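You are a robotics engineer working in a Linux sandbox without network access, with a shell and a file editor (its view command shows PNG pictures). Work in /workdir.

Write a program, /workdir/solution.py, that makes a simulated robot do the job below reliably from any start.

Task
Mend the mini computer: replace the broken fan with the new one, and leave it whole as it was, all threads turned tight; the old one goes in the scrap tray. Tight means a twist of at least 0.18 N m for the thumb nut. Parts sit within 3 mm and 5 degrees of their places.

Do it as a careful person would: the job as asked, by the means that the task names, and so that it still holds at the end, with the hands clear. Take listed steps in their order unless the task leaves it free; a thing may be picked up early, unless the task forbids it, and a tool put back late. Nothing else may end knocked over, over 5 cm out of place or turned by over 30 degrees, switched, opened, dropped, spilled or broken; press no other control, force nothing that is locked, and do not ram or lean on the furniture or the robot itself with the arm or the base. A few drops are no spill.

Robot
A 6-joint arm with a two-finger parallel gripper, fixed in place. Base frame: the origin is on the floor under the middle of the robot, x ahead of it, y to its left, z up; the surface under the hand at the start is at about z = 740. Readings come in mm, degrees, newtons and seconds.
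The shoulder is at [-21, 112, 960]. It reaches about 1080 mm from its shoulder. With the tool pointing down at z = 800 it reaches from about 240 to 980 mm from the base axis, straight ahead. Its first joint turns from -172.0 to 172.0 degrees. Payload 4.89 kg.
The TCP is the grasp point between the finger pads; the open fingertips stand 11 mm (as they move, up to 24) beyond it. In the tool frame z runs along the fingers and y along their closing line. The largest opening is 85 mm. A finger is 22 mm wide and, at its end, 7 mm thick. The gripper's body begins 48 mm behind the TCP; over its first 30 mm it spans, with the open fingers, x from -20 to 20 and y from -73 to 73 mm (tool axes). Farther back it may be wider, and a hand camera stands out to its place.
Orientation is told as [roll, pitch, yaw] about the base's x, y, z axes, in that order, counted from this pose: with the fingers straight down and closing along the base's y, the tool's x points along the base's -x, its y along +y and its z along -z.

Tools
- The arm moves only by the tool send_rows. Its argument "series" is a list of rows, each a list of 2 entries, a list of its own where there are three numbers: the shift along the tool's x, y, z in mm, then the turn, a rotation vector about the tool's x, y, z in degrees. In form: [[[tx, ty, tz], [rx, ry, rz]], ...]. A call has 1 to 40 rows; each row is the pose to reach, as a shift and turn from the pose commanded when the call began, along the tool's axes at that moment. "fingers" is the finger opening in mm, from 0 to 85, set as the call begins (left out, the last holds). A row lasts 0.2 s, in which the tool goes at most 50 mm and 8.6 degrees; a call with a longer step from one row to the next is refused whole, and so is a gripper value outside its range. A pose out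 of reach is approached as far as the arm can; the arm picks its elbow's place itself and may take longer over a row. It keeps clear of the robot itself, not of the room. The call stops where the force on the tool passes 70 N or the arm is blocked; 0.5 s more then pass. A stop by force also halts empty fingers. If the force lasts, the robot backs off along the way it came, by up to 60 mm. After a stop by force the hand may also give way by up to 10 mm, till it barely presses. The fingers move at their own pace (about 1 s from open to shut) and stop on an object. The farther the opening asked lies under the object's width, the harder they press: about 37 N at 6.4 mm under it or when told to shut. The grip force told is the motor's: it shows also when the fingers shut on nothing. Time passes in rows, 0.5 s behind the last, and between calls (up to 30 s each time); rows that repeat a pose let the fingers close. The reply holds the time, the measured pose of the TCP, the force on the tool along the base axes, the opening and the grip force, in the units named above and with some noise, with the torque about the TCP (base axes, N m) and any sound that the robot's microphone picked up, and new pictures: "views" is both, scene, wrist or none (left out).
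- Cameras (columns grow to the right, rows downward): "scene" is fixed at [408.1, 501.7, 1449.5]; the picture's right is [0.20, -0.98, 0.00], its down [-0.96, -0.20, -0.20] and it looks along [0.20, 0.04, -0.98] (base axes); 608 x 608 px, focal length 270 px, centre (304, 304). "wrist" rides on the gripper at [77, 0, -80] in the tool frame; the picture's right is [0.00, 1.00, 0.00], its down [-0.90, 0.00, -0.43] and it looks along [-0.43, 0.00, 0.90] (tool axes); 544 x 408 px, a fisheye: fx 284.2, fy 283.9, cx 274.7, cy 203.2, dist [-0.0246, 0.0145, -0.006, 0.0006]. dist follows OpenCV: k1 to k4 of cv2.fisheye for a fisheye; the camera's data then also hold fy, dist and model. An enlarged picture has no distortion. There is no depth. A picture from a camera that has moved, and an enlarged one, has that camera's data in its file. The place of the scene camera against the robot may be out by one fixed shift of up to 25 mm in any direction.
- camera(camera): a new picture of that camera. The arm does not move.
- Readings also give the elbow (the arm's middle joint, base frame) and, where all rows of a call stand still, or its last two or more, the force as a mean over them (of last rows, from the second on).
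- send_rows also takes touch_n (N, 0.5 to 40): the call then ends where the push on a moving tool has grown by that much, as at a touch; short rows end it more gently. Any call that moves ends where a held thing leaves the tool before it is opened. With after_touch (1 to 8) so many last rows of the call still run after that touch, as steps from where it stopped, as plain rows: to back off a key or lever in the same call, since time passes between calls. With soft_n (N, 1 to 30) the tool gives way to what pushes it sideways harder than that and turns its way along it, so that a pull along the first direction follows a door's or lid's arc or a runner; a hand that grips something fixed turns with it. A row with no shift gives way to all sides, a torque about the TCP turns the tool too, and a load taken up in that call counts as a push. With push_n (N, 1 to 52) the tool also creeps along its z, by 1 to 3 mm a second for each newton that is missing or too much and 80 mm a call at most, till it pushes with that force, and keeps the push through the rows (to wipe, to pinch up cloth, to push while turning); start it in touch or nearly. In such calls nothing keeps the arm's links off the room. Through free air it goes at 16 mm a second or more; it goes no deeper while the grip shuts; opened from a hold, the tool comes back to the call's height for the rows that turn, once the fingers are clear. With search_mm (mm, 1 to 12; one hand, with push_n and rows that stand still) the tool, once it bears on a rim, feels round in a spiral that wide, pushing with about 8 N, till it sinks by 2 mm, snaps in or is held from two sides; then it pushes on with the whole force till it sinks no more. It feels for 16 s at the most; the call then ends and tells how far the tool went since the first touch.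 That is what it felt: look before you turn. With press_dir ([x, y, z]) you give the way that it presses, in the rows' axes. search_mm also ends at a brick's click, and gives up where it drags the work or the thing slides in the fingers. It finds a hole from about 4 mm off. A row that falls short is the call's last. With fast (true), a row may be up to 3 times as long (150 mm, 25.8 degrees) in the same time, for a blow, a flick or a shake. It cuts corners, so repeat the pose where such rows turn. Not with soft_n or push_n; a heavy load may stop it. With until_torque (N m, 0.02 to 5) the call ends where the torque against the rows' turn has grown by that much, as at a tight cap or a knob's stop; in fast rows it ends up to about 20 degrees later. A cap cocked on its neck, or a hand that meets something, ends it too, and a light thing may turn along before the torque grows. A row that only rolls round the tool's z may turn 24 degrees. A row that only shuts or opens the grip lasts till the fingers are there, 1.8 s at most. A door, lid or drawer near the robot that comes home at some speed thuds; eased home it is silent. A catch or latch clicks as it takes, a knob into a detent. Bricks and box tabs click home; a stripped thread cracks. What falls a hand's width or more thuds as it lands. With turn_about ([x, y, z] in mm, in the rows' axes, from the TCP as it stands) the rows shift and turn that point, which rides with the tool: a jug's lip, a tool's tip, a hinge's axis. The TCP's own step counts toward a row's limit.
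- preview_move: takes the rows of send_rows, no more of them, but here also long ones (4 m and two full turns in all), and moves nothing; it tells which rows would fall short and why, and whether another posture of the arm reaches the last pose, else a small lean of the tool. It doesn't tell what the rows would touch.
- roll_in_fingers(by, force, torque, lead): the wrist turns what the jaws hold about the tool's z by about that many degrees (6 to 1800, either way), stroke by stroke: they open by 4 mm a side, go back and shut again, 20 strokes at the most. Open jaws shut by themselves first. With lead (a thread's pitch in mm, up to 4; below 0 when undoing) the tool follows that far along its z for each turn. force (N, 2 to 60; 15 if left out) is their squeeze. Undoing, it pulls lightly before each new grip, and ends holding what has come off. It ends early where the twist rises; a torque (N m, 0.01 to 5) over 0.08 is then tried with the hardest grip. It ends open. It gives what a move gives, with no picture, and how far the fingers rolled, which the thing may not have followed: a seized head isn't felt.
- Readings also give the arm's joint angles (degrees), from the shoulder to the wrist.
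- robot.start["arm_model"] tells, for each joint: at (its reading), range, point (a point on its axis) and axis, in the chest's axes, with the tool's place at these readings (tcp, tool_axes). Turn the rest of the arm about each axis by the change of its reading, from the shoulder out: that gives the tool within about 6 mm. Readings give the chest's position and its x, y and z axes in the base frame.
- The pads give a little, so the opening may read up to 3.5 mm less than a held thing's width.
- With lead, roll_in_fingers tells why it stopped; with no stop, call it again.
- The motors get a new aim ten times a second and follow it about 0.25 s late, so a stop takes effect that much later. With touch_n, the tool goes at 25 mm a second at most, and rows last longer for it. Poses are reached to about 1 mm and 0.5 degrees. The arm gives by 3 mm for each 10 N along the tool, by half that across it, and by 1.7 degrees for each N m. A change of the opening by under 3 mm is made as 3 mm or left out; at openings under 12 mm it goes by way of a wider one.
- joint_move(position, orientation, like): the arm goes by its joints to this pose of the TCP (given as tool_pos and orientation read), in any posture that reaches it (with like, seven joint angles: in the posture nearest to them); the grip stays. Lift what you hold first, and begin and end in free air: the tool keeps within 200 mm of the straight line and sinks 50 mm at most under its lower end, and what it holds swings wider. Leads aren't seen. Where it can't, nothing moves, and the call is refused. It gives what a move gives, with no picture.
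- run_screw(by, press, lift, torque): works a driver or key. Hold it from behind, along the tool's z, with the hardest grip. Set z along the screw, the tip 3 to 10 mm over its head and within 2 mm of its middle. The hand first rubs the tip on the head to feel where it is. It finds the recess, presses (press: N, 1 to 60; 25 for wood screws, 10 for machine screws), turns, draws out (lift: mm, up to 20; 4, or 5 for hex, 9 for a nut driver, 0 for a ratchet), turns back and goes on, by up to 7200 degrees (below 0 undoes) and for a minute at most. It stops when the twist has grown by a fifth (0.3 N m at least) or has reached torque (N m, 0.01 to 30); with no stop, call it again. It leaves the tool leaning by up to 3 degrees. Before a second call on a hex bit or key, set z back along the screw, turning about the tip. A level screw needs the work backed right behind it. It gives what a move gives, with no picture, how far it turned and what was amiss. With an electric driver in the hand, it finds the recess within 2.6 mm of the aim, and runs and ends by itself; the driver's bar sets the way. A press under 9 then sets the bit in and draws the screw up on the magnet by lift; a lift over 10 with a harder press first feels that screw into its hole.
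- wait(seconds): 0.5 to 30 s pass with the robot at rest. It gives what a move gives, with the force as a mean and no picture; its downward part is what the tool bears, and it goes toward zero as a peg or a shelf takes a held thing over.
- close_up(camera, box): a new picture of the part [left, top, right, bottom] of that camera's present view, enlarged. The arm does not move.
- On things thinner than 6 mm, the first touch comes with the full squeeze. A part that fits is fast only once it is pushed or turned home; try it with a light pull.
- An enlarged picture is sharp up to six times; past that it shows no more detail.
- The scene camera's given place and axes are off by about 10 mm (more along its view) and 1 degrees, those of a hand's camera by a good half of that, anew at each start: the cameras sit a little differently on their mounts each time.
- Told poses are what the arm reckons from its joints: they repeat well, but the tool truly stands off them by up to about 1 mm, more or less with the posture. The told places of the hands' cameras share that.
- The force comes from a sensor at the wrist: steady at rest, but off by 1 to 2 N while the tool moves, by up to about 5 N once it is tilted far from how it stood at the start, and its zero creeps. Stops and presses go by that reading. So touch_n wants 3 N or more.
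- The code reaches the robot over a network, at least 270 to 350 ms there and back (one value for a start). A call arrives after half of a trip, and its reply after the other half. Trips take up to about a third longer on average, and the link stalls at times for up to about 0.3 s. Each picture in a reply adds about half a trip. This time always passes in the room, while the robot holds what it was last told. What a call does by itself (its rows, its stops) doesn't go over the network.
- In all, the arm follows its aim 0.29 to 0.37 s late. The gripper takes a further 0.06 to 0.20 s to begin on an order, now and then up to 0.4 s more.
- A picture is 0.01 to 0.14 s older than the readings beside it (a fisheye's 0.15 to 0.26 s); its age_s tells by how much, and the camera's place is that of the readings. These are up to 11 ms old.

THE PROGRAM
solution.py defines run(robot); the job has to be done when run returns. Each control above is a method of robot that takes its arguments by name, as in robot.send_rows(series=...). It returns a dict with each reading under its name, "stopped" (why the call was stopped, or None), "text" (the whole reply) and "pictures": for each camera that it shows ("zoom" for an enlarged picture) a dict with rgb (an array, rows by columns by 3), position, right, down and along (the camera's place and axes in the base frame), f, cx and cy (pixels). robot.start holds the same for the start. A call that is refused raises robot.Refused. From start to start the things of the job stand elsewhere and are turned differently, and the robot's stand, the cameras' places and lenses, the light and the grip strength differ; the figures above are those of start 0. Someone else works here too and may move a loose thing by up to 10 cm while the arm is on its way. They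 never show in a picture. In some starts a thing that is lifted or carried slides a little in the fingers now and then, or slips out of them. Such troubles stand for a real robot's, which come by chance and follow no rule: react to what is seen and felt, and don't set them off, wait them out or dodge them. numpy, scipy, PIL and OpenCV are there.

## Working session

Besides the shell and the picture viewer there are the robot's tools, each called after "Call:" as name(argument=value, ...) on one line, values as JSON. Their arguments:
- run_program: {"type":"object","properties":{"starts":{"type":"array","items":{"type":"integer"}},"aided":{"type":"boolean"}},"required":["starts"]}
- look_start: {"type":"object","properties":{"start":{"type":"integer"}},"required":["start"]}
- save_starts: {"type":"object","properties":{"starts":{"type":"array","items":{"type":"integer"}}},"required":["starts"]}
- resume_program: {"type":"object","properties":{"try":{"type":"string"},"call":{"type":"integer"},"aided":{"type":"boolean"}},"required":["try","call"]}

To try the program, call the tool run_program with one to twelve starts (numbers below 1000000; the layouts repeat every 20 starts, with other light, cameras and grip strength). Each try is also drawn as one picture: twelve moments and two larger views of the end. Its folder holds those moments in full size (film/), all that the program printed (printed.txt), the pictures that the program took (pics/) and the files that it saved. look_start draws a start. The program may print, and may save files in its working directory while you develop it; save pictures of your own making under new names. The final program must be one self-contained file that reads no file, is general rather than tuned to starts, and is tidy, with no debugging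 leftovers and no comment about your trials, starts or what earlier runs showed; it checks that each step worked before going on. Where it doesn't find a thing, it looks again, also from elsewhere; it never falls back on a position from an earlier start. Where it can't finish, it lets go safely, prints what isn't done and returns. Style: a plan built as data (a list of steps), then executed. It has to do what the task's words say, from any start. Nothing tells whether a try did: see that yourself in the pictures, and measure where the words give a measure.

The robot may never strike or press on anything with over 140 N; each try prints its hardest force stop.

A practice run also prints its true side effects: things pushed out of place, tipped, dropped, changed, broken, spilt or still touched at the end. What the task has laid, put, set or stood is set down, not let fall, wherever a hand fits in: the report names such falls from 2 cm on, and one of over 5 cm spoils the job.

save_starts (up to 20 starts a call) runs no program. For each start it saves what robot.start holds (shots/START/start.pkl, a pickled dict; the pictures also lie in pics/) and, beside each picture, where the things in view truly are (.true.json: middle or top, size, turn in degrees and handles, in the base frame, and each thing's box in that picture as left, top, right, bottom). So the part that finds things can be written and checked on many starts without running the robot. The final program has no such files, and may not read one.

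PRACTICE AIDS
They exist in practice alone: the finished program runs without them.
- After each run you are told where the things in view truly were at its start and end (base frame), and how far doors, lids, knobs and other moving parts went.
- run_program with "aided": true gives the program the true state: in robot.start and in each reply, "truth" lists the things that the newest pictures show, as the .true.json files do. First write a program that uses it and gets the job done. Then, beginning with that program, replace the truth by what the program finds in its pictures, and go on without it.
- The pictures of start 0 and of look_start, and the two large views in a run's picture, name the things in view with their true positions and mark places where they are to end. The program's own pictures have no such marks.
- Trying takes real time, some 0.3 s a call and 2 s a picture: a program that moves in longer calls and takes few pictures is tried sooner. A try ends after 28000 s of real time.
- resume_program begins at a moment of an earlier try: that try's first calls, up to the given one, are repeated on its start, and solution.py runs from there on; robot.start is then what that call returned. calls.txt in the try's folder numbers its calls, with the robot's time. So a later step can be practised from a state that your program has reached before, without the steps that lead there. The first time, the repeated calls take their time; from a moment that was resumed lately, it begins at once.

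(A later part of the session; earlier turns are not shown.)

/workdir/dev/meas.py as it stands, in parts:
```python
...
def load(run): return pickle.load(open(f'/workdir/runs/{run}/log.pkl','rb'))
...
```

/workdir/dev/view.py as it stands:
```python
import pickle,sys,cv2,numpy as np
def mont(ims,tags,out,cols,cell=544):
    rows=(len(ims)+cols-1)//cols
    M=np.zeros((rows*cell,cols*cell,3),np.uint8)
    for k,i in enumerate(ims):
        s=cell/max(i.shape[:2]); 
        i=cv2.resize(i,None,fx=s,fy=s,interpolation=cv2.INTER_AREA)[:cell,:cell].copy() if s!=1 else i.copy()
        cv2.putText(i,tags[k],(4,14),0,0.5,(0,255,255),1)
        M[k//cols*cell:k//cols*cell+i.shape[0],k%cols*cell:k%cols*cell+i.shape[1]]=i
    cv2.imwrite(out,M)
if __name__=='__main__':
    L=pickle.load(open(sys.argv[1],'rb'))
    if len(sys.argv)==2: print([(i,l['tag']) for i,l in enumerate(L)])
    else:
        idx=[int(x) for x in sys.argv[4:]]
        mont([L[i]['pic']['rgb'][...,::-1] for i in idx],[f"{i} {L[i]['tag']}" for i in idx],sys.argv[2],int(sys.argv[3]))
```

```bash
cd /workdir && cat dev/t1.py && cat dev/base.py && cat solution.py | head -150
```

```text
import sys,time; sys.path.insert(0,'../src')
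from a_core import *
import pickle, meas
from view import mont
p=pickle.load(open('p0.pkl','rb')); fix=np.array([p[f'c{i}'] for i in range(6)])
def V(l):
    m=meas.mk(l,fix); return View(l['pic'],m.T@m.fix,pose(*l['p'],*l['o']),l['w'])
def draw(v,shape,place,bodies=(),im=None,hand=True):
    if im is None: im=v.lens['rgb'][...,::-1].copy(); im=(255*(im/255.)**0.7).astype(np.uint8)
    P=apply(place,shape.points); s=v.shows(P,[*bodies,(shape.solids,place,-0.25)])
    for u,k in zip(v.project(P),s):
        if k: cv2.circle(im,(int(round(u[0])),int(round(u[1]))),1,(0,255,255),-1)
    if hand and v.hand is not None:
      for so in hand_solids(v.opening)[1:]:
        u=v.project(apply(v.hand,so.corners)); h=cv2.convexHull(np.clip(u,-3000,3000).astype(np.int32)); cv2.polylines(im,[h],True,(255,0,255),1)
    return im
if __name__=='__main__':
    L7=meas.load('007_start0'); L8=meas.load('008_start0')
    ims=[]
    for l,sh,g in [(L7[1],NUT,None),(L7[10],BRACE,None),(L7[20],CADDY,None),(L8[1],DUCT,None),(L8[8],OLD_FAN,None),(L8[10],TRAY,pose(708,480,740.2,yaw=90)),(L8[15],CASE,pose(638,250,740.2)),(L7[4],NUT,pose(690,125,740.2))]:
        v=V(l); t=time.time()
        if g is None:
            gh={NUT:2,BRACE:.5,CADDY:2,DUCT:5,OLD_FAN:5}[sh]; g=v.hand@pose(z=-finger_reach(l['w'])-gh); doubt=[3,.5,3,1,3,1 if sh is not NUT else 15]
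            sc,g=match(v,sh,g,4,3 if sh is not NUT else 15,0.7)[0]; P,a=refine(v,sh,g,doubt); print(l['tag'],round(sc,2),np.round(numbers(inv(v.hand)@P),2),round(a,2),has_tint(v,sh,P),round(time.time()-t,2))
        else:
            sc,g=match(v,sh,g,12,15,1)[0]; P,a=refine(v,sh,g,[3,3,.5,.1,.1,5]); print(l['tag'],round(sc,2),np.round(numbers(P),2),round(a,2),has_tint(v,sh,P),round(time.time()-t,2))
        ims.append(draw(v,sh,P))
    mont(ims,['']*8,'../m1.png',4)
    v=V(L8[25])
    for sh in (NUT,BRACE,CADDY,DUCT,NEW_FAN,TRAY,CASE):
        t=time.time(); 
        for sc,g in match(v,sh,pose(640,230,740.2),270,180,2 if sh.radius>30 else 1.5,3):
            P,a=refine(v,sh,g,[3,3,.5,.1,.1,5],reach=4); print('   ',round(sc,2),np.round(numbers(P),1),round(a,2),has_tint(v,sh,P))
        print(round(time.time()-t,2))
import numpy as np, cv2, pickle, math
from scipy.spatial.transform import Rotation as Rot
R0 = np.diag([-1.0, 1.0, -1.0])
def rot_of(o):
    return Rot.from_euler('xyz', o, degrees=True).as_matrix() @ R0
class Arm:
    def __init__(s, robot):
        s.r = robot; s.last = robot.start
        s.p = np.array(robot.start['tool_pos'], float); s.R = rot_of(robot.start['orientation'])
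    def rows(s, poses):
        return [[list(map(float, s.R.T @ (p - s.p))), list(map(float, Rot.from_matrix(s.R.T @ R).as_rotvec(degrees=True)))] for p, R in poses]
    def go(s, p, o=None, step=45, hold=1, **kw):
        p = np.array(p, float); R = s.R if o is None else rot_of(o)
        rv = Rot.from_matrix(s.R.T @ R).as_rotvec(degrees=True)
        n = max(1, math.ceil(np.linalg.norm(p - s.p) / step), math.ceil(np.linalg.norm(rv) / 8.0))
        poses = [(s.p + (p - s.p) * k / n, s.R @ Rot.from_rotvec(rv * k / n, degrees=True).as_matrix()) for k in range(1, n + 1)]
        poses += [poses[-1]] * hold
        rep = s.r.send_rows(series=s.rows(poses), **kw)
        s.last = rep
        if rep['stopped']:
            s.p = np.array(rep['tool_pos'], float); s.R = rot_of(rep['orientation'])
        else:
            s.p, s.R = p, R
        return rep
def show(tag, rep):
    print('---', tag, '|', rep['text'].replace('\n', ' | '))
def show(tag, rep):
    t = [l for l in rep['text'].split('\n') if not l.startswith(('chest','elbow','joint'))]
    print('---', tag, '|', ' | '.join(t), '| stopped:', rep['stopped'])
def truth(rep, name=''):
    for t in rep.get('truth', []):
        if name in t['name']: print('    T', t['name'], t.get('centre', t.get('top')), t['size'], t['yaw'], t.get('tilt'), t.get('foot_top_z'))
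def tip(w): return 11 + math.sqrt(57.5**2 - (w/2-5.5)**2) - 44
def roll(a, deg, dz=0.0, hold=2, step=24, **kw):
    """turn by deg of yaw (ccw from above), rising dz"""
    n = math.ceil(abs(deg)/step)
    rows = [[[0,0,-dz*k/n],[0,0,-deg*k/n]] for k in range(1,n+1)]
    rows += [rows[-1]]*hold
    rep = a.r.send_rows(series=rows, **kw)
    if rep['stopped']:
        a.p = np.array(rep['tool_pos'], float); a.R = rot_of(rep['orientation'])
    else:
        a.p = a.p + a.R @ np.array([0,0,-dz]); a.R = a.R @ Rot.from_rotvec([0,0,-deg],degrees=True).as_matrix()
    return rep
def grip(a, w, n=1, **kw):
    return a.r.send_rows(series=[[[0,0,0],[0,0,0]]]*n, fingers=w, **kw)
import pickle
LOG=[]
def show(tag, rep):
    t = [l for l in rep['text'].split('\n') if not l.startswith(('chest','elbow','joint','clock','tool_pos','orient','contact_f','torque','grip','mean force'))]
    print(f"{tag:8s} t{rep['clock']} p{rep['tool_pos']} o{rep['orientation']} F{rep.get('mean force',rep['contact_force'])} T{rep['torque']} w{rep['grip_width']} g{rep['gripper_force']}", ' | '.join(x[:60] for x in t))
def yaw_to(a, yaw):
    cur = Rot.from_matrix(a.R @ R0.T).as_euler('xyz', degrees=True)[2]
    cur = (cur - 17 + 180) % 360 - 180 + 17
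    if abs(yaw-cur) > 0.5: roll(a, yaw-cur, hold=0)
def proj(pic, P):
    d = np.array(P,float) - pic['position']
    x,y,z = d@pic['right'], d@pic['down'], d@pic['along']
    r = math.hypot(x,y); th = math.atan2(r,z); k = pic['dist']
    t = th*(1+k[0]*th**2+k[1]*th**4+k[2]*th**6+k[3]*th**8)
    return pic['cx']+pic['f']*t*x/r, pic['cy']+pic['fy']*t*y/r
def snap(a, tag, pts=(), half=()):
    r = a.r.camera(camera='wrist'); pic = r['pictures']['wrist']
    rep = a.r.wait(seconds=0.5)
    LOG.append(dict(tag=tag, pic=pic, p=rep['tool_pos'], o=rep['orientation'], w=rep['grip_width'], truth=r.get('truth')))
    for P,h in zip(pts,half):
        u,v = proj(pic,P)
        box=[int(max(0,u-h)),int(max(0,v-h)),int(min(544,u+h)),int(min(408,v+h))]
        z = a.r.close_up(camera='wrist', box=box)['pictures']['zoom']
        LOG.append(dict(tag=tag+'_z', pic=z, p=rep['tool_pos'], o=rep['orientation'], w=rep['grip_width'], box=box))
    pickle.dump(LOG, open('log.pkl','wb'))
def unscrew(a, x, y):
    a.go([x, y, 880], fingers=34); yaw_to(a,-120)
    a.go([x, y, 822.5], step=10, hold=1)
    for i in range(13):
        grip(a, 15)
        roll(a, 300, 0.833+0.8, hold=1)
        r = a.r.wait(seconds=0.5)
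        show('roll', r)
        if r['mean force'][2] > -1.1: break
        grip(a, 34)
        roll(a, -300, -0.8, hold=0)
    show('up', a.go(a.p+[0,0,15], step=2, touch_n=4))
def lay(a, x, y, z, w):
    a.go([x,y,a.p[2]]); a.go([x,y,z+6]); show('lay',a.go([x,y,z-4], step=1.5, touch_n=3)); grip(a,w); a.go([x,y,z+60])
def engaged(a):
    up=0
    while up<4:
        a.go(a.p+[0,0,0.7], hold=0); up+=0.7
        r = a.r.wait(seconds=0.5)
        if r['mean force'][2] < -1.5:
            show(f'eng{up:.1f}', r); return up
    show('free', r)
    return 0
def unscrew(a, x, y):
    a.go([x, y, 880], fingers=34); yaw_to(a,-120)
    a.go([x, y, 822.5], step=10, hold=1)
    for i in range(13):
        grip(a, 15)
        roll(a, 300, 0.833, hold=0)
        up=0
        if i>=5:
            up = engaged(a)
            if not up: break
        grip(a, 34)
        roll(a, -300, -up, hold=0)
    r=a.go(a.p+[0,0,15], step=1, touch_n=4); show(f'up {i}', r)
    assert not r['stopped']
import numpy as np, cv2, pickle, math
from scipy.spatial.transform import Rotation as Rot
R0 = np.diag([-1.0, 1.0, -1.0])
def rot_of(o):
    return Rot.from_euler('xyz', o, degrees=True).as_matrix() @ R0
class Arm:
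    def __init__(s, robot):
        s.r = robot; s.last = robot.start
        s.p = np.array(robot.start['tool_pos'], float); s.R = rot_of(robot.start['orientation'])
    def rows(s, poses):
        return [[list(map(float, s.R.T @ (p - s.p))), list(map(float, Rot.from_matrix(s.R.T @ R).as_rotvec(degrees=True)))] for p, R in poses]
    def go(s, p, o=None, step=45, hold=1, **kw):
        p = np.array(p, float); R = s.R if o is None else rot_of(o)
        rv = Rot.from_matrix(s.R.T @ R).as_rotvec(degrees=True)
        n = max(1, math.ceil(np.linalg.norm(p - s.p) / step), math.ceil(np.linalg.norm(rv) / 8.0))
        poses = [(s.p + (p - s.p) * k / n, s.R @ Rot.from_rotvec(rv * k / n, degrees=True).as_matrix()) for k in range(1, n + 1)]
        poses += [poses[-1]] * hold
        rep = s.r.send_rows(series=s.rows(poses), **kw)
        s.last = rep
        if rep['stopped']:
            s.p = np.array(rep['tool_pos'], float); s.R = rot_of(rep['orientation'])
        else:
            s.p, s.R = p, R
        return rep
def show(tag, rep):
    print('---', tag, '|', rep['text'].replace('\n', ' | '))
def show(tag, rep):
    t = [l for l in rep['text'].split('\n') if not l.startswith(('chest','elbow','joint'))]
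    print('---', tag, '|', ' | '.join(t), '| stopped:', rep['stopped'])
def truth(rep, name=''):
    for t in rep.get('truth', []):
        if name in t['name']: print('    T', t['name'], t.get('centre', t.get('top')), t['size'], t['yaw'], t.get('tilt'), t.get('foot_top_z'))
def tip(w): return 11 + math.sqrt(57.5**2 - (w/2-5.5)**2) - 44
def roll(a, deg, dz=0.0, hold=2, step=24, **kw):
    """turn by deg of yaw (ccw from above), rising dz"""
    n = math.ceil(abs(deg)/step)
    rows = [[[0,0,-dz*k/n],[0,0,-deg*k/n]] for k in range(1,n+1)]
    rows += [rows[-1]]*hold
    rep = a.r.send_rows(series=rows, **kw)
    if rep['stopped']:
        a.p = np.array(rep['tool_pos'], float); a.R = rot_of(rep['orientation'])
    else:
        a.p = a.p + a.R @ np.array([0,0,-dz]); a.R = a.R @ Rot.from_rotvec([0,0,-deg],degrees=True).as_matrix()
    return rep
def grip(a, w, n=1, **kw):
    return a.r.send_rows(series=[[[0,0,0],[0,0,0]]]*n, fingers=w, **kw)
import pickle
LOG=[]
def show(tag, rep):
    t = [l for l in rep['text'].split('\n') if not l.startswith(('chest','elbow','joint','clock','tool_pos','orient','contact_f','torque','grip','mean force'))]
    print(f"{tag:8s} t{rep['clock']} p{rep['tool_pos']} o{rep['orientation']} F{rep.get('mean force',rep['contact_force'])} T{rep['torque']} w{rep['grip_width']} g{rep['gripper_force']}", ' | '.join(x[:60] for x in t))
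def yaw_to(a, yaw):
    cur = Rot.from_matrix(a.R @ R0.T).as_euler('xyz', degrees=True)[2]
    cur = (cur - 17 + 180) % 360 - 180 + 17
    if abs(yaw-cur) > 0.5: roll(a, yaw-cur, hold=0)
def proj(pic, P):
    d = np.array(P,float) - pic['position']
    x,y,z = d@pic['right'], d@pic['down'], d@pic['along']
    r = math.hypot(x,y); th = math.atan2(r,z); k = pic['dist']
    t = th*(1+k[0]*th**2+k[1]*th**4+k[2]*th**6+k[3]*th**8)
    return pic['cx']+pic['f']*t*x/r, pic['cy']+pic['fy']*t*y/r
def snap(a, tag, pts=(), half=()):
    r = a.r.camera(camera='wrist'); pic = r['pictures']['wrist']
    rep = a.r.wait(seconds=0.5)
    LOG.append(dict(tag=tag, pic=pic, p=rep['tool_pos'], o=rep['orientation'], w=rep['grip_width'], truth=r.get('truth')))
    for P,h in zip(pts,half):
        u,v = proj(pic,P)
        box=[int(max(0,u-h)),int(max(0,v-h)),int(min(544,u+h)),int(min(408,v+h))]
        z = a.r.close_up(camera='wrist', box=box)['pictures']['zoom']
        LOG.append(dict(tag=tag+'_z', pic=z, p=rep['tool_pos'], o=rep['orientation'], w=rep['grip_width'], box=box))
    pickle.dump(LOG, open('log.pkl','wb'))
def unscrew(a, x, y):
    a.go([x, y, 880], fingers=34); yaw_to(a,-120)
    a.go([x, y, 822.5], step=10, hold=1)
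    for i in range(13):
        grip(a, 15)
        roll(a, 300, 0.833+0.8, hold=1)
        r = a.r.wait(seconds=0.5)
        show('roll', r)
        if r['mean force'][2] > -1.1: break
        grip(a, 34)
        roll(a, -300, -0.8, hold=0)
    show('up', a.go(a.p+[0,0,15], step=2, touch_n=4))
def lay(a, x, y, z, w):
    a.go([x,y,a.p[2]]); a.go([x,y,z+6]); show('lay',a.go([x,y,z-4], step=1.5, touch_n=3)); grip(a,w); a.go([x,y,z+60])
def engaged(a):
    up=0
    while up<4:
        a.go(a.p+[0,0,0.7], hold=0); up+=0.7
        r = a.r.wait(seconds=0.5)
        if r['mean force'][2] < -1.5:
            show(f'eng{up:.1f}', r); return up
    show('free', r)
    return 0
def unscrew(a, x, y):
    a.go([x, y, 880], fingers=34); yaw_to(a,-120)
    a.go([x, y, 822.5], step=10, hold=1)
    for i in range(13):
        grip(a, 15)
        roll(a, 300, 0.833, hold=0)
        up=0
        if i>=5:
            up = engaged(a)
            if not up: break
        grip(a, 34)
        roll(a, -300, -up, hold=0)
    r=a.go(a.p+[0,0,15], step=1, touch_n=4); show(f'up {i}', r)
    assert not r['stopped']

def run(robot):
    a = Arm(robot)
    show('start', robot.start)
    a.go([661,250,782],[0,0,0],step=10); show('g',grip(a,49))
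    for i in range(14):
        r=a.go(a.p+[0,0,0.5],hold=0); show('pull',r); show('   ',robot.wait(seconds=0.5))
    r=a.go([661,250,840],step=3,touch_n=5); show('up',r); assert not r['stopped']
    snap(a,'ducthand',[[661,250,833]],[170])
    lay(a,710,45,765,68)
    a.go([710,45,860]); snap(a,'ductmat',[[710,45,758]],[140])
    a.go([638,250,860],fingers=59); snap(a,'fan',[[638,250,770],[638,250,770]],[150,60])
    a.go([638,250,784],step=10); show('g',grip(a,40))
    for i in range(10):
        r=a.go(a.p+[0,0,0.5],hold=0); show('pull',r); show('   ',robot.wait(seconds=0.5))
    r=a.go([638,250,840],step=3,touch_n=5); show('up',r); assert not r['stopped']
    snap(a,'fanhand',[[638,250,829]],[90])
    lay(a,708,480,770,59)
    a.go([708,480,860]); snap(a,'tray',[[708,480,750]],[120])
    a.go([638,250,860], fingers=85)
    for yaw in (-90, 0, 90, 180):
        yaw_to(a, yaw); snap(a, f'empty{yaw}', [[638,250,770],[650,250,760]], [150,80])
    yaw_to(a,0)
    a.go([638,250,860]); yaw_to(a,90); a.go([638,300,850],[0,0,90]); snap(a,'stud',[[638,318,790]],[45])
    a.go([638,250,880],[0,0,90]);yaw_to(a,0);a.go([600,180,1000]); snap(a,'all')
```

View /workdir/start0/pics/000_scene.png

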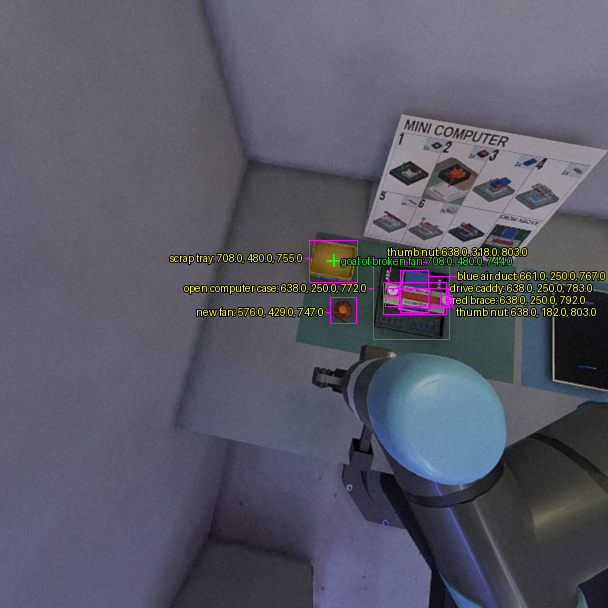

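View /workdir/m1.png

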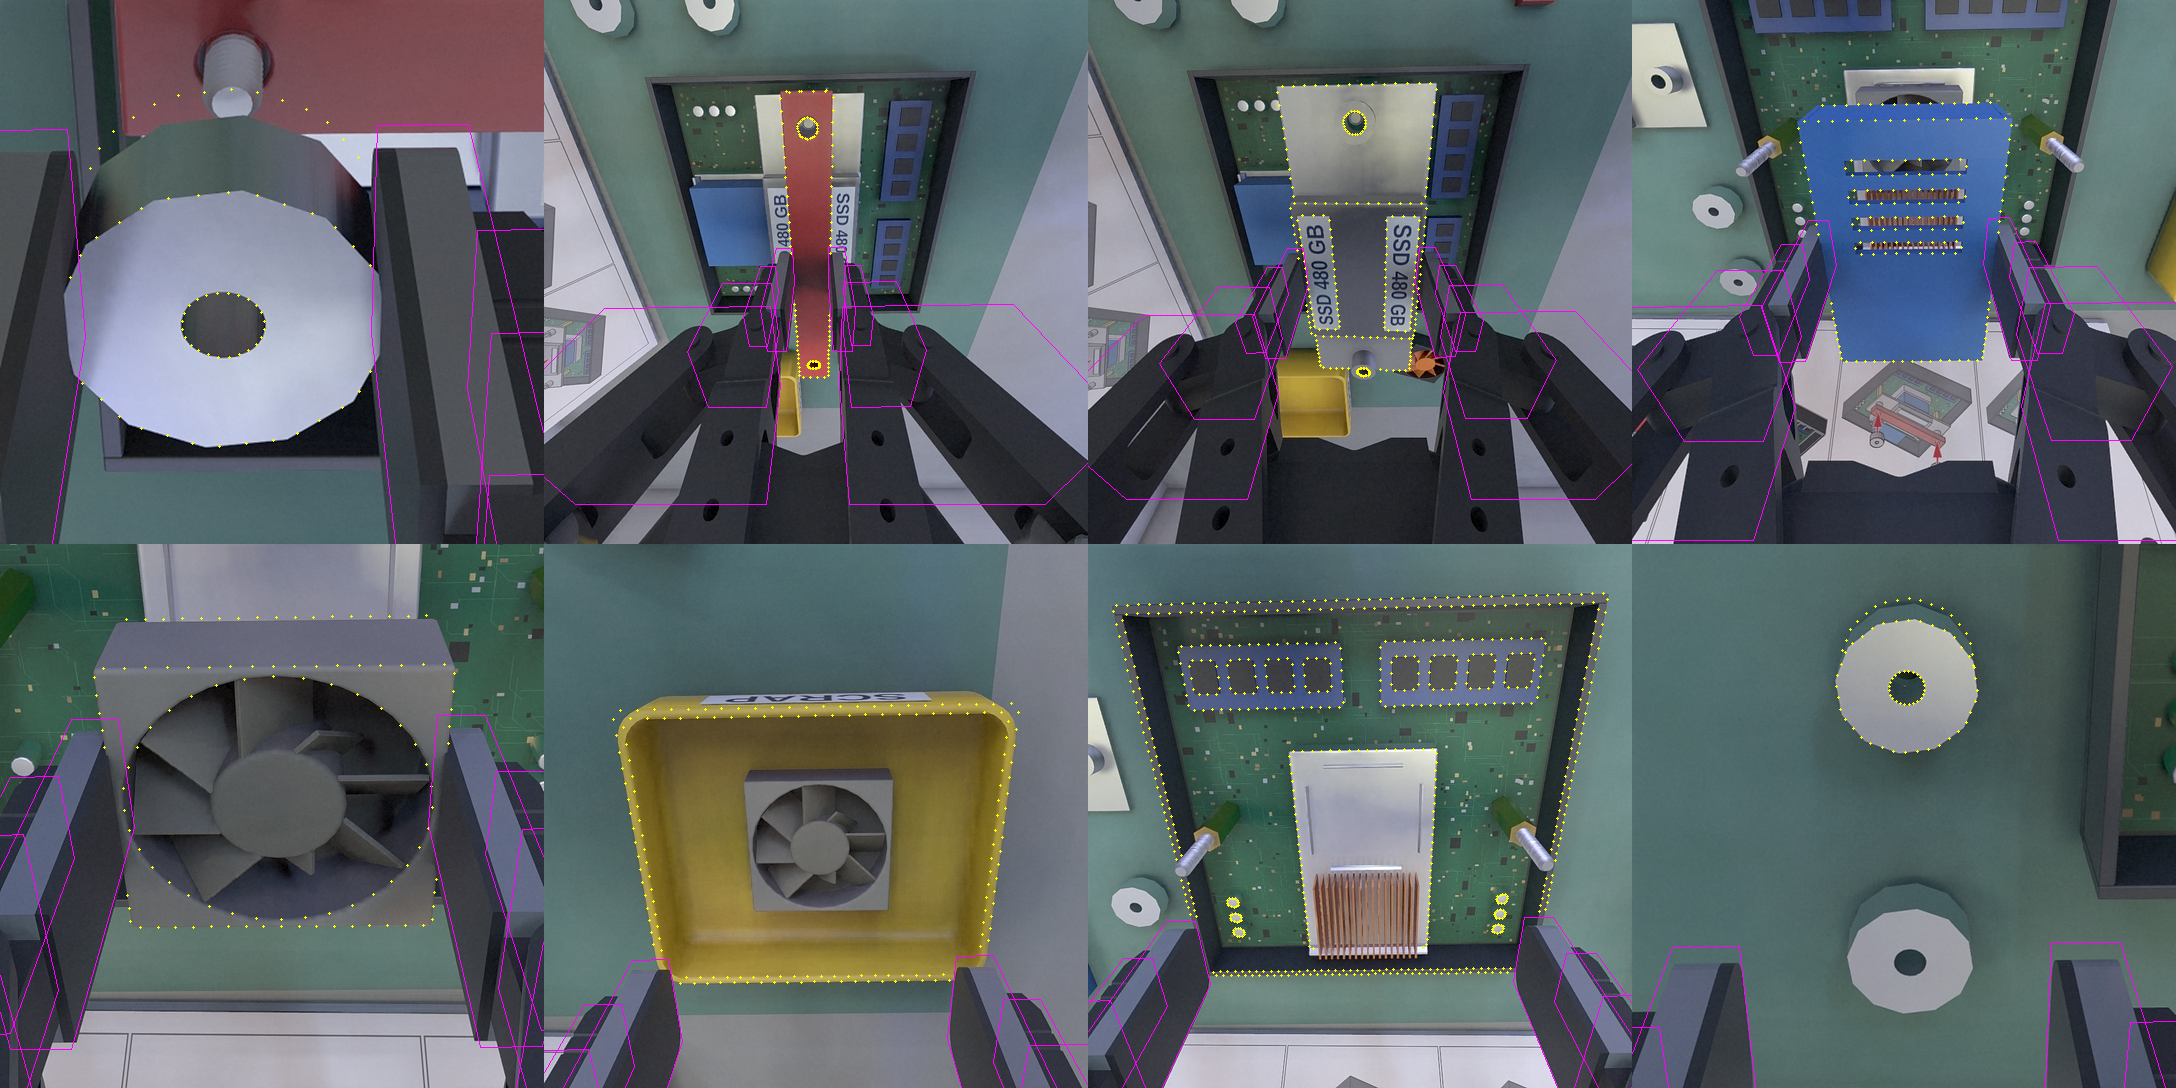

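```bash
cd /workdir && python3 -c "
import json,pickle,glob
for s in range(20):
    d=json.load(open(glob.glob(f'shots/{s}/pics/*scene*.true.json')[0]))
    if s==0: print(json.dumps(d)[:3500])
    st=pickle.load(open(f'shots/{s}/start.pkl','rb'))
    L=d if isinstance(d,list) else d.get('things',d)
    print(s, st['tool_pos'], [ (t['name'][:12], [round(v) for v in t.get('centre',t.get('top'))[:2]], round(t['yaw'])) for t in L if any(k in t['name'] for k in ('tray','new','case','mat'))])
print(st.keys()); print(st['text']); print(st['arm_model'])
"; cat runs/007_start0/printed.txt | head -80
```

```text
{"time_s": 0.0, "things": [{"name": "new fan", "centre": [576.0, 429.0, 747.0], "size": [50.0, 50.0, 15.0], "yaw": 66.0, "tilt": 0, "foot_top_z": [740.0, 755.0], "box": [330, 297, 356, 323]}, {"name": "drive caddy", "centre": [638.0, 250.0, 783.0], "size": [160.0, 56.0, 12.0], "yaw": -90.0, "tilt": 0, "foot_top_z": [777.0, 788.0], "box": [383, 282, 446, 314]}, {"name": "red brace", "centre": [638.0, 250.0, 792.0], "size": [160.0, 18.0, 8.0], "yaw": -90.0, "tilt": 0, "foot_top_z": [788.0, 796.0], "box": [385, 288, 448, 306]}, {"name": "blue air duct", "centre": [661.0, 250.0, 767.0], "size": [59.0, 104.0, 18.0], "yaw": -90.0, "tilt": 0, "foot_top_z": [758.0, 776.0], "box": [400, 270, 428, 312]}, {"name": "thumb nut", "centre": [638.0, 318.0, 803.0], "size": [26.0, 26.0, 14.0], "yaw": -90.0, "tilt": 0, "foot_top_z": [796.0, 810.0], "box": [387, 285, 398, 296]}, {"name": "thumb nut", "centre": [638.0, 182.0, 803.0], "size": [26.0, 26.0, 14.0], "yaw": -90.0, "tilt": 0, "foot_top_z": [796.0, 810.0], "box": [440, 295, 452, 306]}, {"name": "scrap tray", "top": [708.0, 480.0, 744.0], "size": [114.0, 94.0], "yaw": -90.0}, {"name": "open computer case", "centre": [638.0, 250.0, 772.0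], "size": [180.0, 180.0, 64.0], "yaw": -90.0, "tilt": 0, "foot_top_z": [740.0, 804.0], "box": [373, 262, 449, 339]}, {"name": "scrap tray", "centre": [708.0, 480.0, 755.0], "size": [120.0, 100.0, 30.0], "yaw": -90.0, "tilt": 0, "foot_top_z": [740.0, 770.0], "box": [309, 240, 357, 282]}]}
0 [401.8, 413.9, 1005.6] [('new fan', [576, 429], 66), ('scrap tray', [708, 480], -90), ('open compute', [638, 250], -90), ('scrap tray', [708, 480], -90)]
1 [509.5, 261.8, 1085.8] [('new fan', [576, 396], -157), ('scrap tray', [808, 480], -90), ('open compute', [738, 250], -90)]
2 [556.5, -68.2, 1078.5] [('new fan', [732, 200], -163), ('scrap tray', [530, 556], 34), ('new display ', [678, -105], 0)]
3 [387.2, 307.9, 1084.6] [('new fan', [650, 489], 70), ('scrap tray', [808, 530], -90)]
4 [315.3, 516.0, 980.7] [('new fan', [647, 373], 57), ('scrap tray', [808, 430], -90)]
5 [299.6, 572.5, 1018.4] [('new fan', [686, 452], -114), ('scrap tray', [808, 530], -90)]
6 [523.7, 200.2, 1045.7] [('new fan', [536, 475], 120), ('scrap tray', [658, 555], -99), ('open compute', [688, 300], -90)]
7 [557.9, -55.4, 1085.7] [('new fan', [547, 501], 105), ('scrap tray', [708, 480], -90), ('new display ', [628, -205], 0)]
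8 [456.1, 400.4, 1009.1] [('new fan', [524, 338], -100), ('scrap tray', [708, 430], -90), ('scrap tray', [708, 430], -90), ('open compute', [638, 200], -90)]
9 [208.9, 443.9, 1048.1] [('new fan', [559, 450], -140), ('scrap tray', [708, 530], -90)]
10 [443.5, 255.2, 1084.5] [('new fan', [547, 451], -69), ('scrap tray', [708, 480], -90), ('open compute', [638, 250], -90)]
11 [590.6, 75.1, 1073.2] [('new fan', [560, 406], 36), ('scrap tray', [758, 430], -90), ('open compute', [688, 200], -90)]
12 [242.0, 486.5, 1008.5] [('new fan', [556, 574], -108), ('scrap tray', [680, 525], 167)]
13 [157.6, 505.0, 1044.2] [('new fan', [635, 635], -84), ('scrap tray', [671, 411], -172)]
14 [168.2, 506.2, 997.4] [('new fan', [522, 544], -133), ('scrap tray', [671, 528], -170)]
15 [560.3, -5.7, 1069.9] [('new fan', [512, 618], -23), ('scrap tray', [661, 514], 28), ('new display ', [628, -155], 0)]
16 [423.0, 469.3, 1074.8] [('new fan', [625, 544], 162), ('scrap tray', [774, 431], 77)]
17 [559.6, 38.5, 1020.2] [('new fan', [571, 546], 129), ('scrap tray', [708, 580], -90), ('new display ', [628, -105], 0), ('open compute', [638, 350], -90)]
18 [559.5, 30.4, 1022.8] [('new fan', [472, 412], -49), ('scrap tray', [629, 459], 76), ('open compute', [638, 200], -90), ('new display ', [628, -255], 0)]
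19 [286.2, 477.5, 1085.7] [('new fan', [550, 519], 164), ('scrap tray', [614, 373], -13)]
dict_keys(['stopped', 'text', 'clock', 'tool_pos', 'orientation', 'contact_force', 'torque', 'grip_width', 'gripper_force', 'joint angles', 'elbow', 'chest position', 'chest axes', 'pictures', 'arm_model'])
clock: 0.0
tool_pos: [286.2, 477.5, 1085.7]
orientation: [0.0, 0.0, 0.0]
contact_force: [0.0, 0.0, 0.0]
torque: [0.0, 0.0, 0.0]
grip_width: 85.3
gripper_force: 0.3
joint angles: [50.0, 3.2, 0.0, 95.1, 98.3, 90.0, 49.9]
elbow: [69.8, 22.0, 1384.1]
chest position: [-0.0, -0.0, 960.0]
chest axes: [[1.0, 0.0, 0.0], [0.0, 1.0, 0.0], [0.0, 0.0, 1.0]]
{'at': [49.96, 3.15, 0.0, 95.15, 98.28, 90.0, 49.94], 'range': [[-170.0, 170.0], [-95.0, 112.0], [0.0, 0.0], [2.0, 164.0], [-66.0, 273.0], [-170.0, 170.0], [-175.0, 175.0]], 'point': [[60.0, 0.0, 0.0], [-45.7, 88.8, 0.0], [-45.7, 88.8, 0.0], [69.7, 22.4, 424.4], [319.2, 319.4, 367.8], [222.0, 401.1, 367.8], [286.3, 477.6, 267.7]], 'axis': [[0.0, 0.0, 1.0], [-0.7656, 0.6433, 0.0], [0.0, 0.0, 0.0], [-0.7656, 0.6433, 0.0], [0.7656, -0.6433, 0.0], [-0.6433, -0.7656, 0.0003], [-0.0002, -0.0003, -1.0]], 'slides': [False, False, False, False, False, False, False], 'tcp': [286.2, 477.6, 125.7], 'tool_axes': [[-1.0, -0.0004, 0.0002], [-0.0004, 1.0, -0.0003], [-0.0002, -0.0003, -1.0]]}
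[0, 0, 0] [ 0.  -0.6  0.3] [ 0.  -0.6  0.3] [0.0, 0.0, 0.0]
[0.3, 0, 0] [-0.3 -0.6  0.3] [-0.3 -0.6  0.3] [0.0, 0.0, 0.0]
[0.3, 0, 0] [ 0.1 -0.2  0.4] [ 0.1 -0.2  0.4] [0.0, 0.0, 0.0]
[-0.3, 0, 0] [ 0.4 -0.2  0.4] [ 0.4 -0.2  0.4] [0.0, 0.0, 0.0]
[0, 0.2, 0] [ 0.4 -0.4  0.4] [ 0.4 -0.4  0.4] [0.0, 0.0, 0.0]
[0, 0.2, 0] [ 0.4 -0.6  0.4] [ 0.4 -0.6  0.4] [0.0, 0.0, 0.0]
[0, -0.5, 0] [ 0.4 -0.1  0.4] [ 0.4 -0.1  0.4] [0.0, 0.0, 0.0]
[0, 0, 0.3] [ 0.4 -0.1  0.1] [ 0.4 -0.1  0.1] [0.0, 0.0, 0.0]
[0, 0, 0.3] [ 0.4 -0.1 -0.2] [ 0.4 -0.1 -0.2] [0.0, 0.0, 0.0]
[0, 0, -0.3] [ 0.4 -0.1  0.1] [ 0.4 -0.1  0.1] [0.0, 0.0, 0.0]
[0, 0, -0.3] [ 0.4 -0.1  0.4] [ 0.4 -0.1  0.4] [0.0, 0.0, 0.0]
[5, 0, 0] [-0.1  0.   0.4] [-0.1  0.   0.3] [0.0, 0.0, 0.0]
[0, 0, -10] [-0.3 -0.3  0. ] [-0.3 -0.3  0.2] [0.0, 0.0, 0.0]
[0, 0, -10] [0.  0.  0.5] [-0.2  0.   0.3] [0.0, 0.0, 0.0]
[0, 0, 20] [-0.6 -0.1 -0.2] [-0.4  0.  -0.3] [0.0, 0.0, 0.0]
[0, 0, 0] [-0.4  0.  -0.3] [-0.4  0.  -0.3] [0.0, 0.0, 0.0]
eng1.4   t116.6 p[638.0, 318.3, 827.5] o[0.0, -0.1, -179.9] F[0.36, 0.47, -2.41] T[-0.08, 0.05, 0.02] w25.6 g36.5 
eng1.4   t132.3 p[637.9, 318.0, 828.3] o[0.1, -0.1, 179.9] F[0.53, 0.46, -3.06] T[-0.09, 0.09, 0.01] w24.0 g31.6 
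free     t159.3 p[638.2, 318.1, 832.9] o[-0.2, 0.0, 179.9] F[0.15, 0.26, -0.02] T[-0.01, 0.0, 0.0] w25.6 g34.6 
up 7     t163.6 p[637.9, 318.1, 848.2] o[-0.2, 0.0, 179.9] F[0.5, 0.1, -0.1] T[-0.01, 0.06, -0.01] w25.6 g34.6 
lay      t177.4 p[690.1, 124.9, 766.5] o[-0.1, 0.1, 0.2] F[0.3, 0.1, 0.4] T[0.03, 0.04, 0.04] w25.6 g34.9 stopped in row 7: the force on the tool changed by as much a
eng0.7   t250.3 p[637.8, 182.1, 827.1] o[0.2, -0.1, 179.7] F[-0.21, 0.56, -2.67] T[-0.12, -0.01, 0.03] w25.6 g37.1 
eng1.4   t266.0 p[638.0, 181.9, 828.1] o[-0.1, -0.3, 179.7] F[0.37, -0.03, -3.48] T[-0.03, 0.02, 0.02] w24.0 g31.7 
free     t293.0 p[638.0, 182.0, 833.3] o[0.3, 0.0, 179.7] F[0.12, 0.21, -0.28] T[0.0, 0.04, 0.01] w25.6 g34.4 
up 7     t297.2 p[637.8, 181.5, 848.0] o[0.3, 0.0, 179.7] F[0.1, 0.2, -0.1] T[-0.01, -0.01, 0.0] w25.6 g34.6 
lay      t307.5 p[749.8, 124.7, 765.3] o[0.1, 0.0, 0.0] F[0.2, 0.4, 0.6] T[-0.04, 0.03, 0.03] w25.6 g34.6 stopped in row 8: the force on the tool changed by as much a
g        t326.8 p[638.3, 249.9, 813.4] o[0.2, 0.0, 89.9] F[0.68, 0.2, 0.35] T[-0.1, 0.09, 0.02] w18.0 g35.7 
up       t330.9 p[638.4, 250.0, 839.9] o[0.2, 0.0, 89.9] F[0.3, 0.4, -1.0] T[-0.07, 0.05, 0.01] w18.0 g35.2 
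lay      t341.1 p[540.7, 49.7, 765.0] o[0.2, 0.0, 89.9] F[0.4, 0.4, 0.0] T[-0.06, 0.08, 0.04] w18.0 g35.9 stopped in row 7: the force on the tool changed by as much a
g        t359.4 p[636.8, 250.4, 798.5] o[0.2, 0.0, 89.9] F[0.65, 0.57, 0.29] T[-0.07, 0.04, 0.04] w55.2 g31.1 
up       t364.4 p[636.9, 250.2, 835.3] o[0.2, 0.0, 89.9] F[0.4, 0.8, -1.1] T[-0.12, 0.06, 0.0] w55.2 g30.7 
lay      t374.3 p[609.7, 50.2, 762.4] o[0.1, 0.0, 89.9] F[0.1, 0.5, 1.6] T[0.15, -0.06, 0.07] w55.2 g31.2 stopped in row 6: the force on the tool changed by as much a
g        t395.7 p[660.4, 250.2, 783.7] o[0.0, 0.0, 0.3] F[0.33, -0.41, 0.59] T[-0.1, 0.05, 0.02] w58.8 g31.3 
up       t397.1 p[660.1, 250.4, 784.8] o[0.0, 0.0, 0.4] F[0.5, 0.6, -0.1] T[-0.09, 0.08, 0.0] w58.8 g31.8 heard: pop | stopped in row 3: the force on the tool changed by as much a
lay      t405.0 p[709.2, 47.8, 778.9] o[0.7, -0.1, -0.2] F[1.2, 2.1, -3.0] T[-0.1, 0.0, -0.01] w58.8 g31.2 stopped in row 3: the force on the tool changed by as much a
g        t422.8 p[637.9, 249.7, 786.0] o[0.7, -0.1, -0.2] F[0.51, 0.29, 0.88] T[-0.12, 0.06, 0.0] w40.0 g0.1 
up       t427.9 p[638.3, 250.2, 842.1] o[0.7, -0.1, -0.2] F[0.3, 1.1, -0.1] T[-0.18, 0.02, 0.01] w40.0 g0.0 
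lay      t437.3 p[707.8, 480.1, 767.4] o[0.7, -0.1, -0.2] F[0.5, 0.6, 0.4] T[-0.12, 0.04, 0.04] w40.0 g0.1 
```

```bash
cd /workdir/dev && cat > t2.py <<'EOF'
import sys; sys.path.insert(0,'../src')
from a_core import *
import pickle, json, glob
from view import mont
ims=[]
for s in range(20):
    st=pickle.load(open(f'../shots/{s}/start.pkl','rb'))
    ims.append(st['pictures']['wrist']['rgb'][...,::-1].copy())
    d=json.load(open(glob.glob(f'../shots/{s}/pics/*scene*.true.json')[0]))
    print(s, st['chest position'], st['arm_model']['point'][0], [round(t['yaw']) for t in d['things'] if 'nut' in t['name']], st['pictures']['wrist']['f'])
cv2.imwrite('../m1.png',np.vstack([np.hstack([cv2.resize(i,(408,306)) for i in ims[k:k+5]]) for k in range(0,20,5)]))
EOF
python3 t2.py; cat ../runs/008_start0/printed.txt | cut -c1-170 | head -40; cat view.py
```

```text
0 [-0.1, 0.1, 960.1] [60.0, 0.0, 0.0] [-90, -90] 284.2
1 [-0.0, 0.1, 959.9] [60.0, 0.0, 0.0] [-90, -90] 284.2
2 [-0.0, -0.1, 960.1] [60.0, 0.0, 0.0] [-90, -90] 284.2
3 [-0.1, 0.1, 960.1] [60.0, 0.0, 0.0] [-90, -90] 284.2
4 [0.1, 0.1, 960.0] [60.0, 0.0, 0.0] [-90, -90] 284.2
5 [0.2, -0.1, 960.1] [60.0, 0.0, 0.0] [-90, -90] 284.2
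6 [-0.1, -0.2, 959.9] [60.0, 0.0, 0.0] [-90, -90] 284.2
7 [-0.2, 0.0, 959.9] [60.0, 0.0, 0.0] [-90, -90] 284.2
8 [-0.1, 0.1, 960.2] [60.0, 0.0, 0.0] [-90, -90] 284.2
9 [0.1, 0.1, 960.1] [60.0, 0.0, 0.0] [-90, -90] 284.2
10 [0.0, 0.2, 959.9] [60.0, 0.0, 0.0] [-90, -90] 284.2
11 [-0.2, -0.0, 960.0] [60.0, 0.0, 0.0] [-90, -90] 284.2
12 [0.0, -0.1, 960.1] [60.0, 0.0, 0.0] [-90, -90] 284.2
13 [0.0, 0.1, 959.9] [60.0, 0.0, 0.0] [-90, -90] 284.2
14 [-0.2, 0.1, 959.9] [60.0, 0.0, 0.0] [-90, -90] 284.2
15 [0.2, -0.0, 960.0] [60.0, 0.0, 0.0] [-90, -90] 284.2
16 [0.1, -0.0, 960.0] [60.0, 0.0, 0.0] [-90, -90] 284.2
17 [0.0, -0.1, 960.0] [60.0, 0.0, 0.0] [-90, -90] 284.2
18 [-0.0, -0.1, 959.9] [60.0, 0.0, 0.0] [-90, -90] 284.2
19 [-0.0, -0.0, 960.0] [60.0, 0.0, 0.0] [-90, -90] 284.2
start    t390.9 p[660.2, 250.3, 859.8] o[0.0, 0.0, 0.4] F[0.6, 0.3, 0.1] T[-0.04, 0.08, 0.02] w69.6 g0.0 1.58 times; it has an f, cx and cy of its own
g        t395.7 p[660.9, 250.2, 782.7] o[0.2, 0.0, -0.1] F[0.67, 1.46, 0.82] T[0.04, 0.09, 0.06] w58.8 g31.5 
pull     t396.9 p[660.9, 250.2, 782.7] o[0.2, 0.0, -0.1] F[0.7, 0.6, 0.4] T[0.06, 0.08, 0.07] w58.8 g31.6 
         t398.4 p[660.9, 250.2, 782.7] o[0.2, 0.0, -0.1] F[0.57, 0.02, 0.26] T[0.08, 0.09, 0.08] w58.8 g32.0 
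pull     t399.7 p[660.9, 250.2, 782.7] o[0.2, 0.0, -0.1] F[0.5, -0.2, 0.2] T[0.05, 0.09, 0.08] w58.8 g31.7 
         t401.1 p[660.9, 250.2, 782.7] o[0.2, 0.0, -0.1] F[0.55, -0.12, 0.22] T[0.07, 0.09, 0.07] w58.8 g32.0 
pull     t402.4 p[660.9, 250.2, 782.7] o[0.2, 0.0, -0.1] F[0.8, -0.2, -2.6] T[0.07, 0.07, 0.07] w58.8 g31.9 
         t403.7 p[660.9, 250.2, 782.7] o[0.1, 0.0, -0.1] F[0.47, -0.3, -2.82] T[0.05, 0.08, 0.08] w58.8 g31.9 
pull     t405.0 p[660.9, 250.2, 782.7] o[0.1, 0.0, -0.1] F[0.2, -0.3, -2.8] T[0.04, 0.04, 0.07] w58.8 g32.1 
         t406.4 p[660.9, 250.2, 782.7] o[0.1, 0.0, -0.1] F[0.35, -0.33, -2.89] T[0.05, 0.08, 0.08] w58.8 g31.6 
pull     t407.7 p[661.0, 249.9, 784.8] o[0.0, 0.0, -0.1] F[0.7, 0.5, -0.1] T[-0.06, 0.09, 0.03] w58.8 g31.8 heard: pop
         t409.1 p[661.0, 249.8, 784.7] o[0.0, 0.0, -0.1] F[0.57, 0.59, -0.03] T[-0.06, 0.08, 0.04] w58.8 g31.9 
pull     t410.4 p[661.0, 249.8, 784.7] o[0.0, 0.0, -0.1] F[0.8, 0.4, 0.2] T[-0.05, 0.1, 0.04] w58.8 g31.6 
         t411.8 p[661.0, 249.8, 784.7] o[0.0, 0.0, -0.1] F[0.59, 0.55, 0.02] T[-0.09, 0.07, 0.04] w58.8 g31.5 
pull     t413.0 p[661.2, 250.0, 785.8] o[0.0, 0.0, -0.1] F[0.8, 0.8, -0.1] T[-0.13, 0.1, 0.03] w58.8 g32.0 
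         t414.4 p[661.2, 250.0, 785.7] o[0.0, 0.0, -0.1] F[0.77, 0.77, -0.07] T[-0.11, 0.08, 0.03] w58.8 g31.9 
pull     t415.7 p[661.2, 250.0, 786.7] o[0.0, 0.0, -0.1] F[0.5, 0.4, -0.1] T[-0.08, 0.06, 0.01] w58.8 g31.9 
         t417.1 p[661.2, 250.0, 786.7] o[0.0, 0.0, -0.1] F[0.55, 0.54, -0.1] T[-0.11, 0.08, 0.01] w58.8 g31.9 
pull     t418.5 p[661.2, 250.0, 786.7] o[0.0, 0.0, -0.1] F[0.6, 0.7, -0.1] T[-0.12, 0.08, 0.01] w58.8 g31.7 
         t419.9 p[661.2, 250.0, 786.7] o[0.0, 0.0, -0.1] F[0.56, 0.52, -0.08] T[-0.1, 0.07, 0.0] w58.8 g32.0 
pull     t421.2 p[661.1, 250.1, 787.6] o[0.0, 0.0, -0.1] F[0.7, 0.2, -0.2] T[-0.04, 0.08, 0.02] w58.8 g31.2 
         t422.6 p[661.1, 250.1, 787.6] o[0.0, 0.0, -0.1] F[0.74, 0.11, -0.22] T[-0.03, 0.09, 0.02] w58.8 g32.0 
pull     t423.8 p[661.1, 250.1, 787.6] o[0.0, 0.0, -0.1] F[0.7, 0.2, -0.2] T[-0.04, 0.08, 0.02] w58.8 g32.0 
         t425.2 p[661.1, 250.1, 787.6] o[0.0, 0.0, -0.1] F[0.74, 0.12, -0.2] T[-0.05, 0.09, 0.01] w58.8 g31.4 
pull     t426.5 p[660.9, 250.1, 788.6] o[0.0, 0.0, -0.1] F[0.7, 0.3, 0.0] T[-0.06, 0.07, 0.02] w58.8 g31.7 
         t427.9 p[660.9, 250.1, 788.6] o[0.0, 0.0, -0.1] F[0.55, 0.18, 0.18] T[-0.05, 0.08, 0.03] w58.8 g31.5 
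pull     t429.2 p[660.9, 250.1, 788.6] o[0.0, 0.0, -0.1] F[0.5, 0.3, 0.1] T[-0.05, 0.06, 0.02] w58.8 g31.3 
         t430.6 p[660.9, 250.1, 788.6] o[0.0, 0.0, -0.1] F[0.54, 0.23, 0.18] T[-0.05, 0.06, 0.03] w58.8 g32.0 
pull     t431.8 p[661.0, 250.1, 789.5] o[0.0, 0.0, -0.1] F[0.6, 0.7, 0.2] T[-0.12, 0.06, 0.03] w58.8 g32.0 
         t433.2 p[661.0, 250.1, 789.5] o[0.0, 0.0, -0.1] F[0.43, 0.66, 0.2] T[-0.15, 0.05, 0.03] w58.8 g32.5 
up       t437.9 p[661.0, 250.2, 840.2] o[0.0, 0.0, -0.1] F[0.5, 0.3, 0.0] T[-0.05, 0.07, 0.02] w58.8 g31.8 
lay      t446.7 p[708.9, 44.4, 764.7] o[0.1, 0.0, -0.1] F[0.6, 0.6, 0.7] T[-0.06, 0.05, 0.02] w58.8 g31.7 stopped in row 7: the force on the tool changed by as much a
g        t463.9 p[638.5, 250.7, 784.6] o[0.0, 0.0, -0.1] F[0.37, -0.11, 1.72] T[-0.14, 0.07, 0.03] w49.9 g32.0 
pull     t465.2 p[638.5, 250.6, 784.6] o[0.0, 0.0, -0.1] F[0.6, 0.3, 1.1] T[-0.1, 0.08, 0.03] w49.9 g32.7 
         t466.6 p[638.5, 250.6, 784.6] o[0.0, 0.0, -0.1] F[0.31, 0.23, 0.9] T[-0.1, 0.08, 0.02] w49.9 g32.8 
pull     t467.9 p[638.6, 250.6, 784.6] o[0.0, 0.0, -0.1] F[0.4, 0.4, 1.0] T[-0.11, 0.09, 0.04] w49.9 g32.6 
         t469.4 p[638.6, 250.6, 784.6] o[0.0, 0.0, -0.1] F[0.33, 0.24, 0.86] T[-0.1, 0.09, 0.02] w49.9 g32.7 
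pull     t470.7 p[638.8, 250.4, 785.6] o[0.1, 0.0, -0.1] F[0.4, 0.3, 0.0] T[-0.07, 0.08, 0.01] w49.9 g32.7 
         t472.1 p[638.8, 250.4, 785.7] o[0.1, 0.0, -0.1] F[0.38, 0.25, 0.07] T[-0.05, 0.08, 0.03] w49.9 g32.8 
pull     t473.4 p[638.8, 250.4, 785.6] o[0.1, 0.0, -0.1] F[0.4, 0.1, 0.0] T[-0.05, 0.07, 0.01] w49.9 g32.5 
import pickle,sys,cv2,numpy as np
def mont(ims,tags,out,cols,cell=544):
    rows=(len(ims)+cols-1)//cols
    M=np.zeros((rows*cell,cols*cell,3),np.uint8)
    for k,i in enumerate(ims):
        s=cell/max(i.shape[:2]); 
        i=cv2.resize(i,None,fx=s,fy=s,interpolation=cv2.INTER_AREA)[:cell,:cell].copy() if s!=1 else i.copy()
        cv2.putText(i,tags[k],(4,14),0,0.5,(0,255,255),1)
        M[k//cols*cell:k//cols*cell+i.shape[0],k%cols*cell:k%cols*cell+i.shape[1]]=i
    cv2.imwrite(out,M)
if __name__=='__main__':
    L=pickle.load(open(sys.argv[1],'rb'))
    if len(sys.argv)==2: print([(i,l['tag']) for i,l in enumerate(L)])
    else:
        idx=[int(x) for x in sys.argv[4:]]
        mont([L[i]['pic']['rgb'][...,::-1] for i in idx],[f"{i} {L[i]['tag']}" for i in idx],sys.argv[2],int(sys.argv[3]))
```

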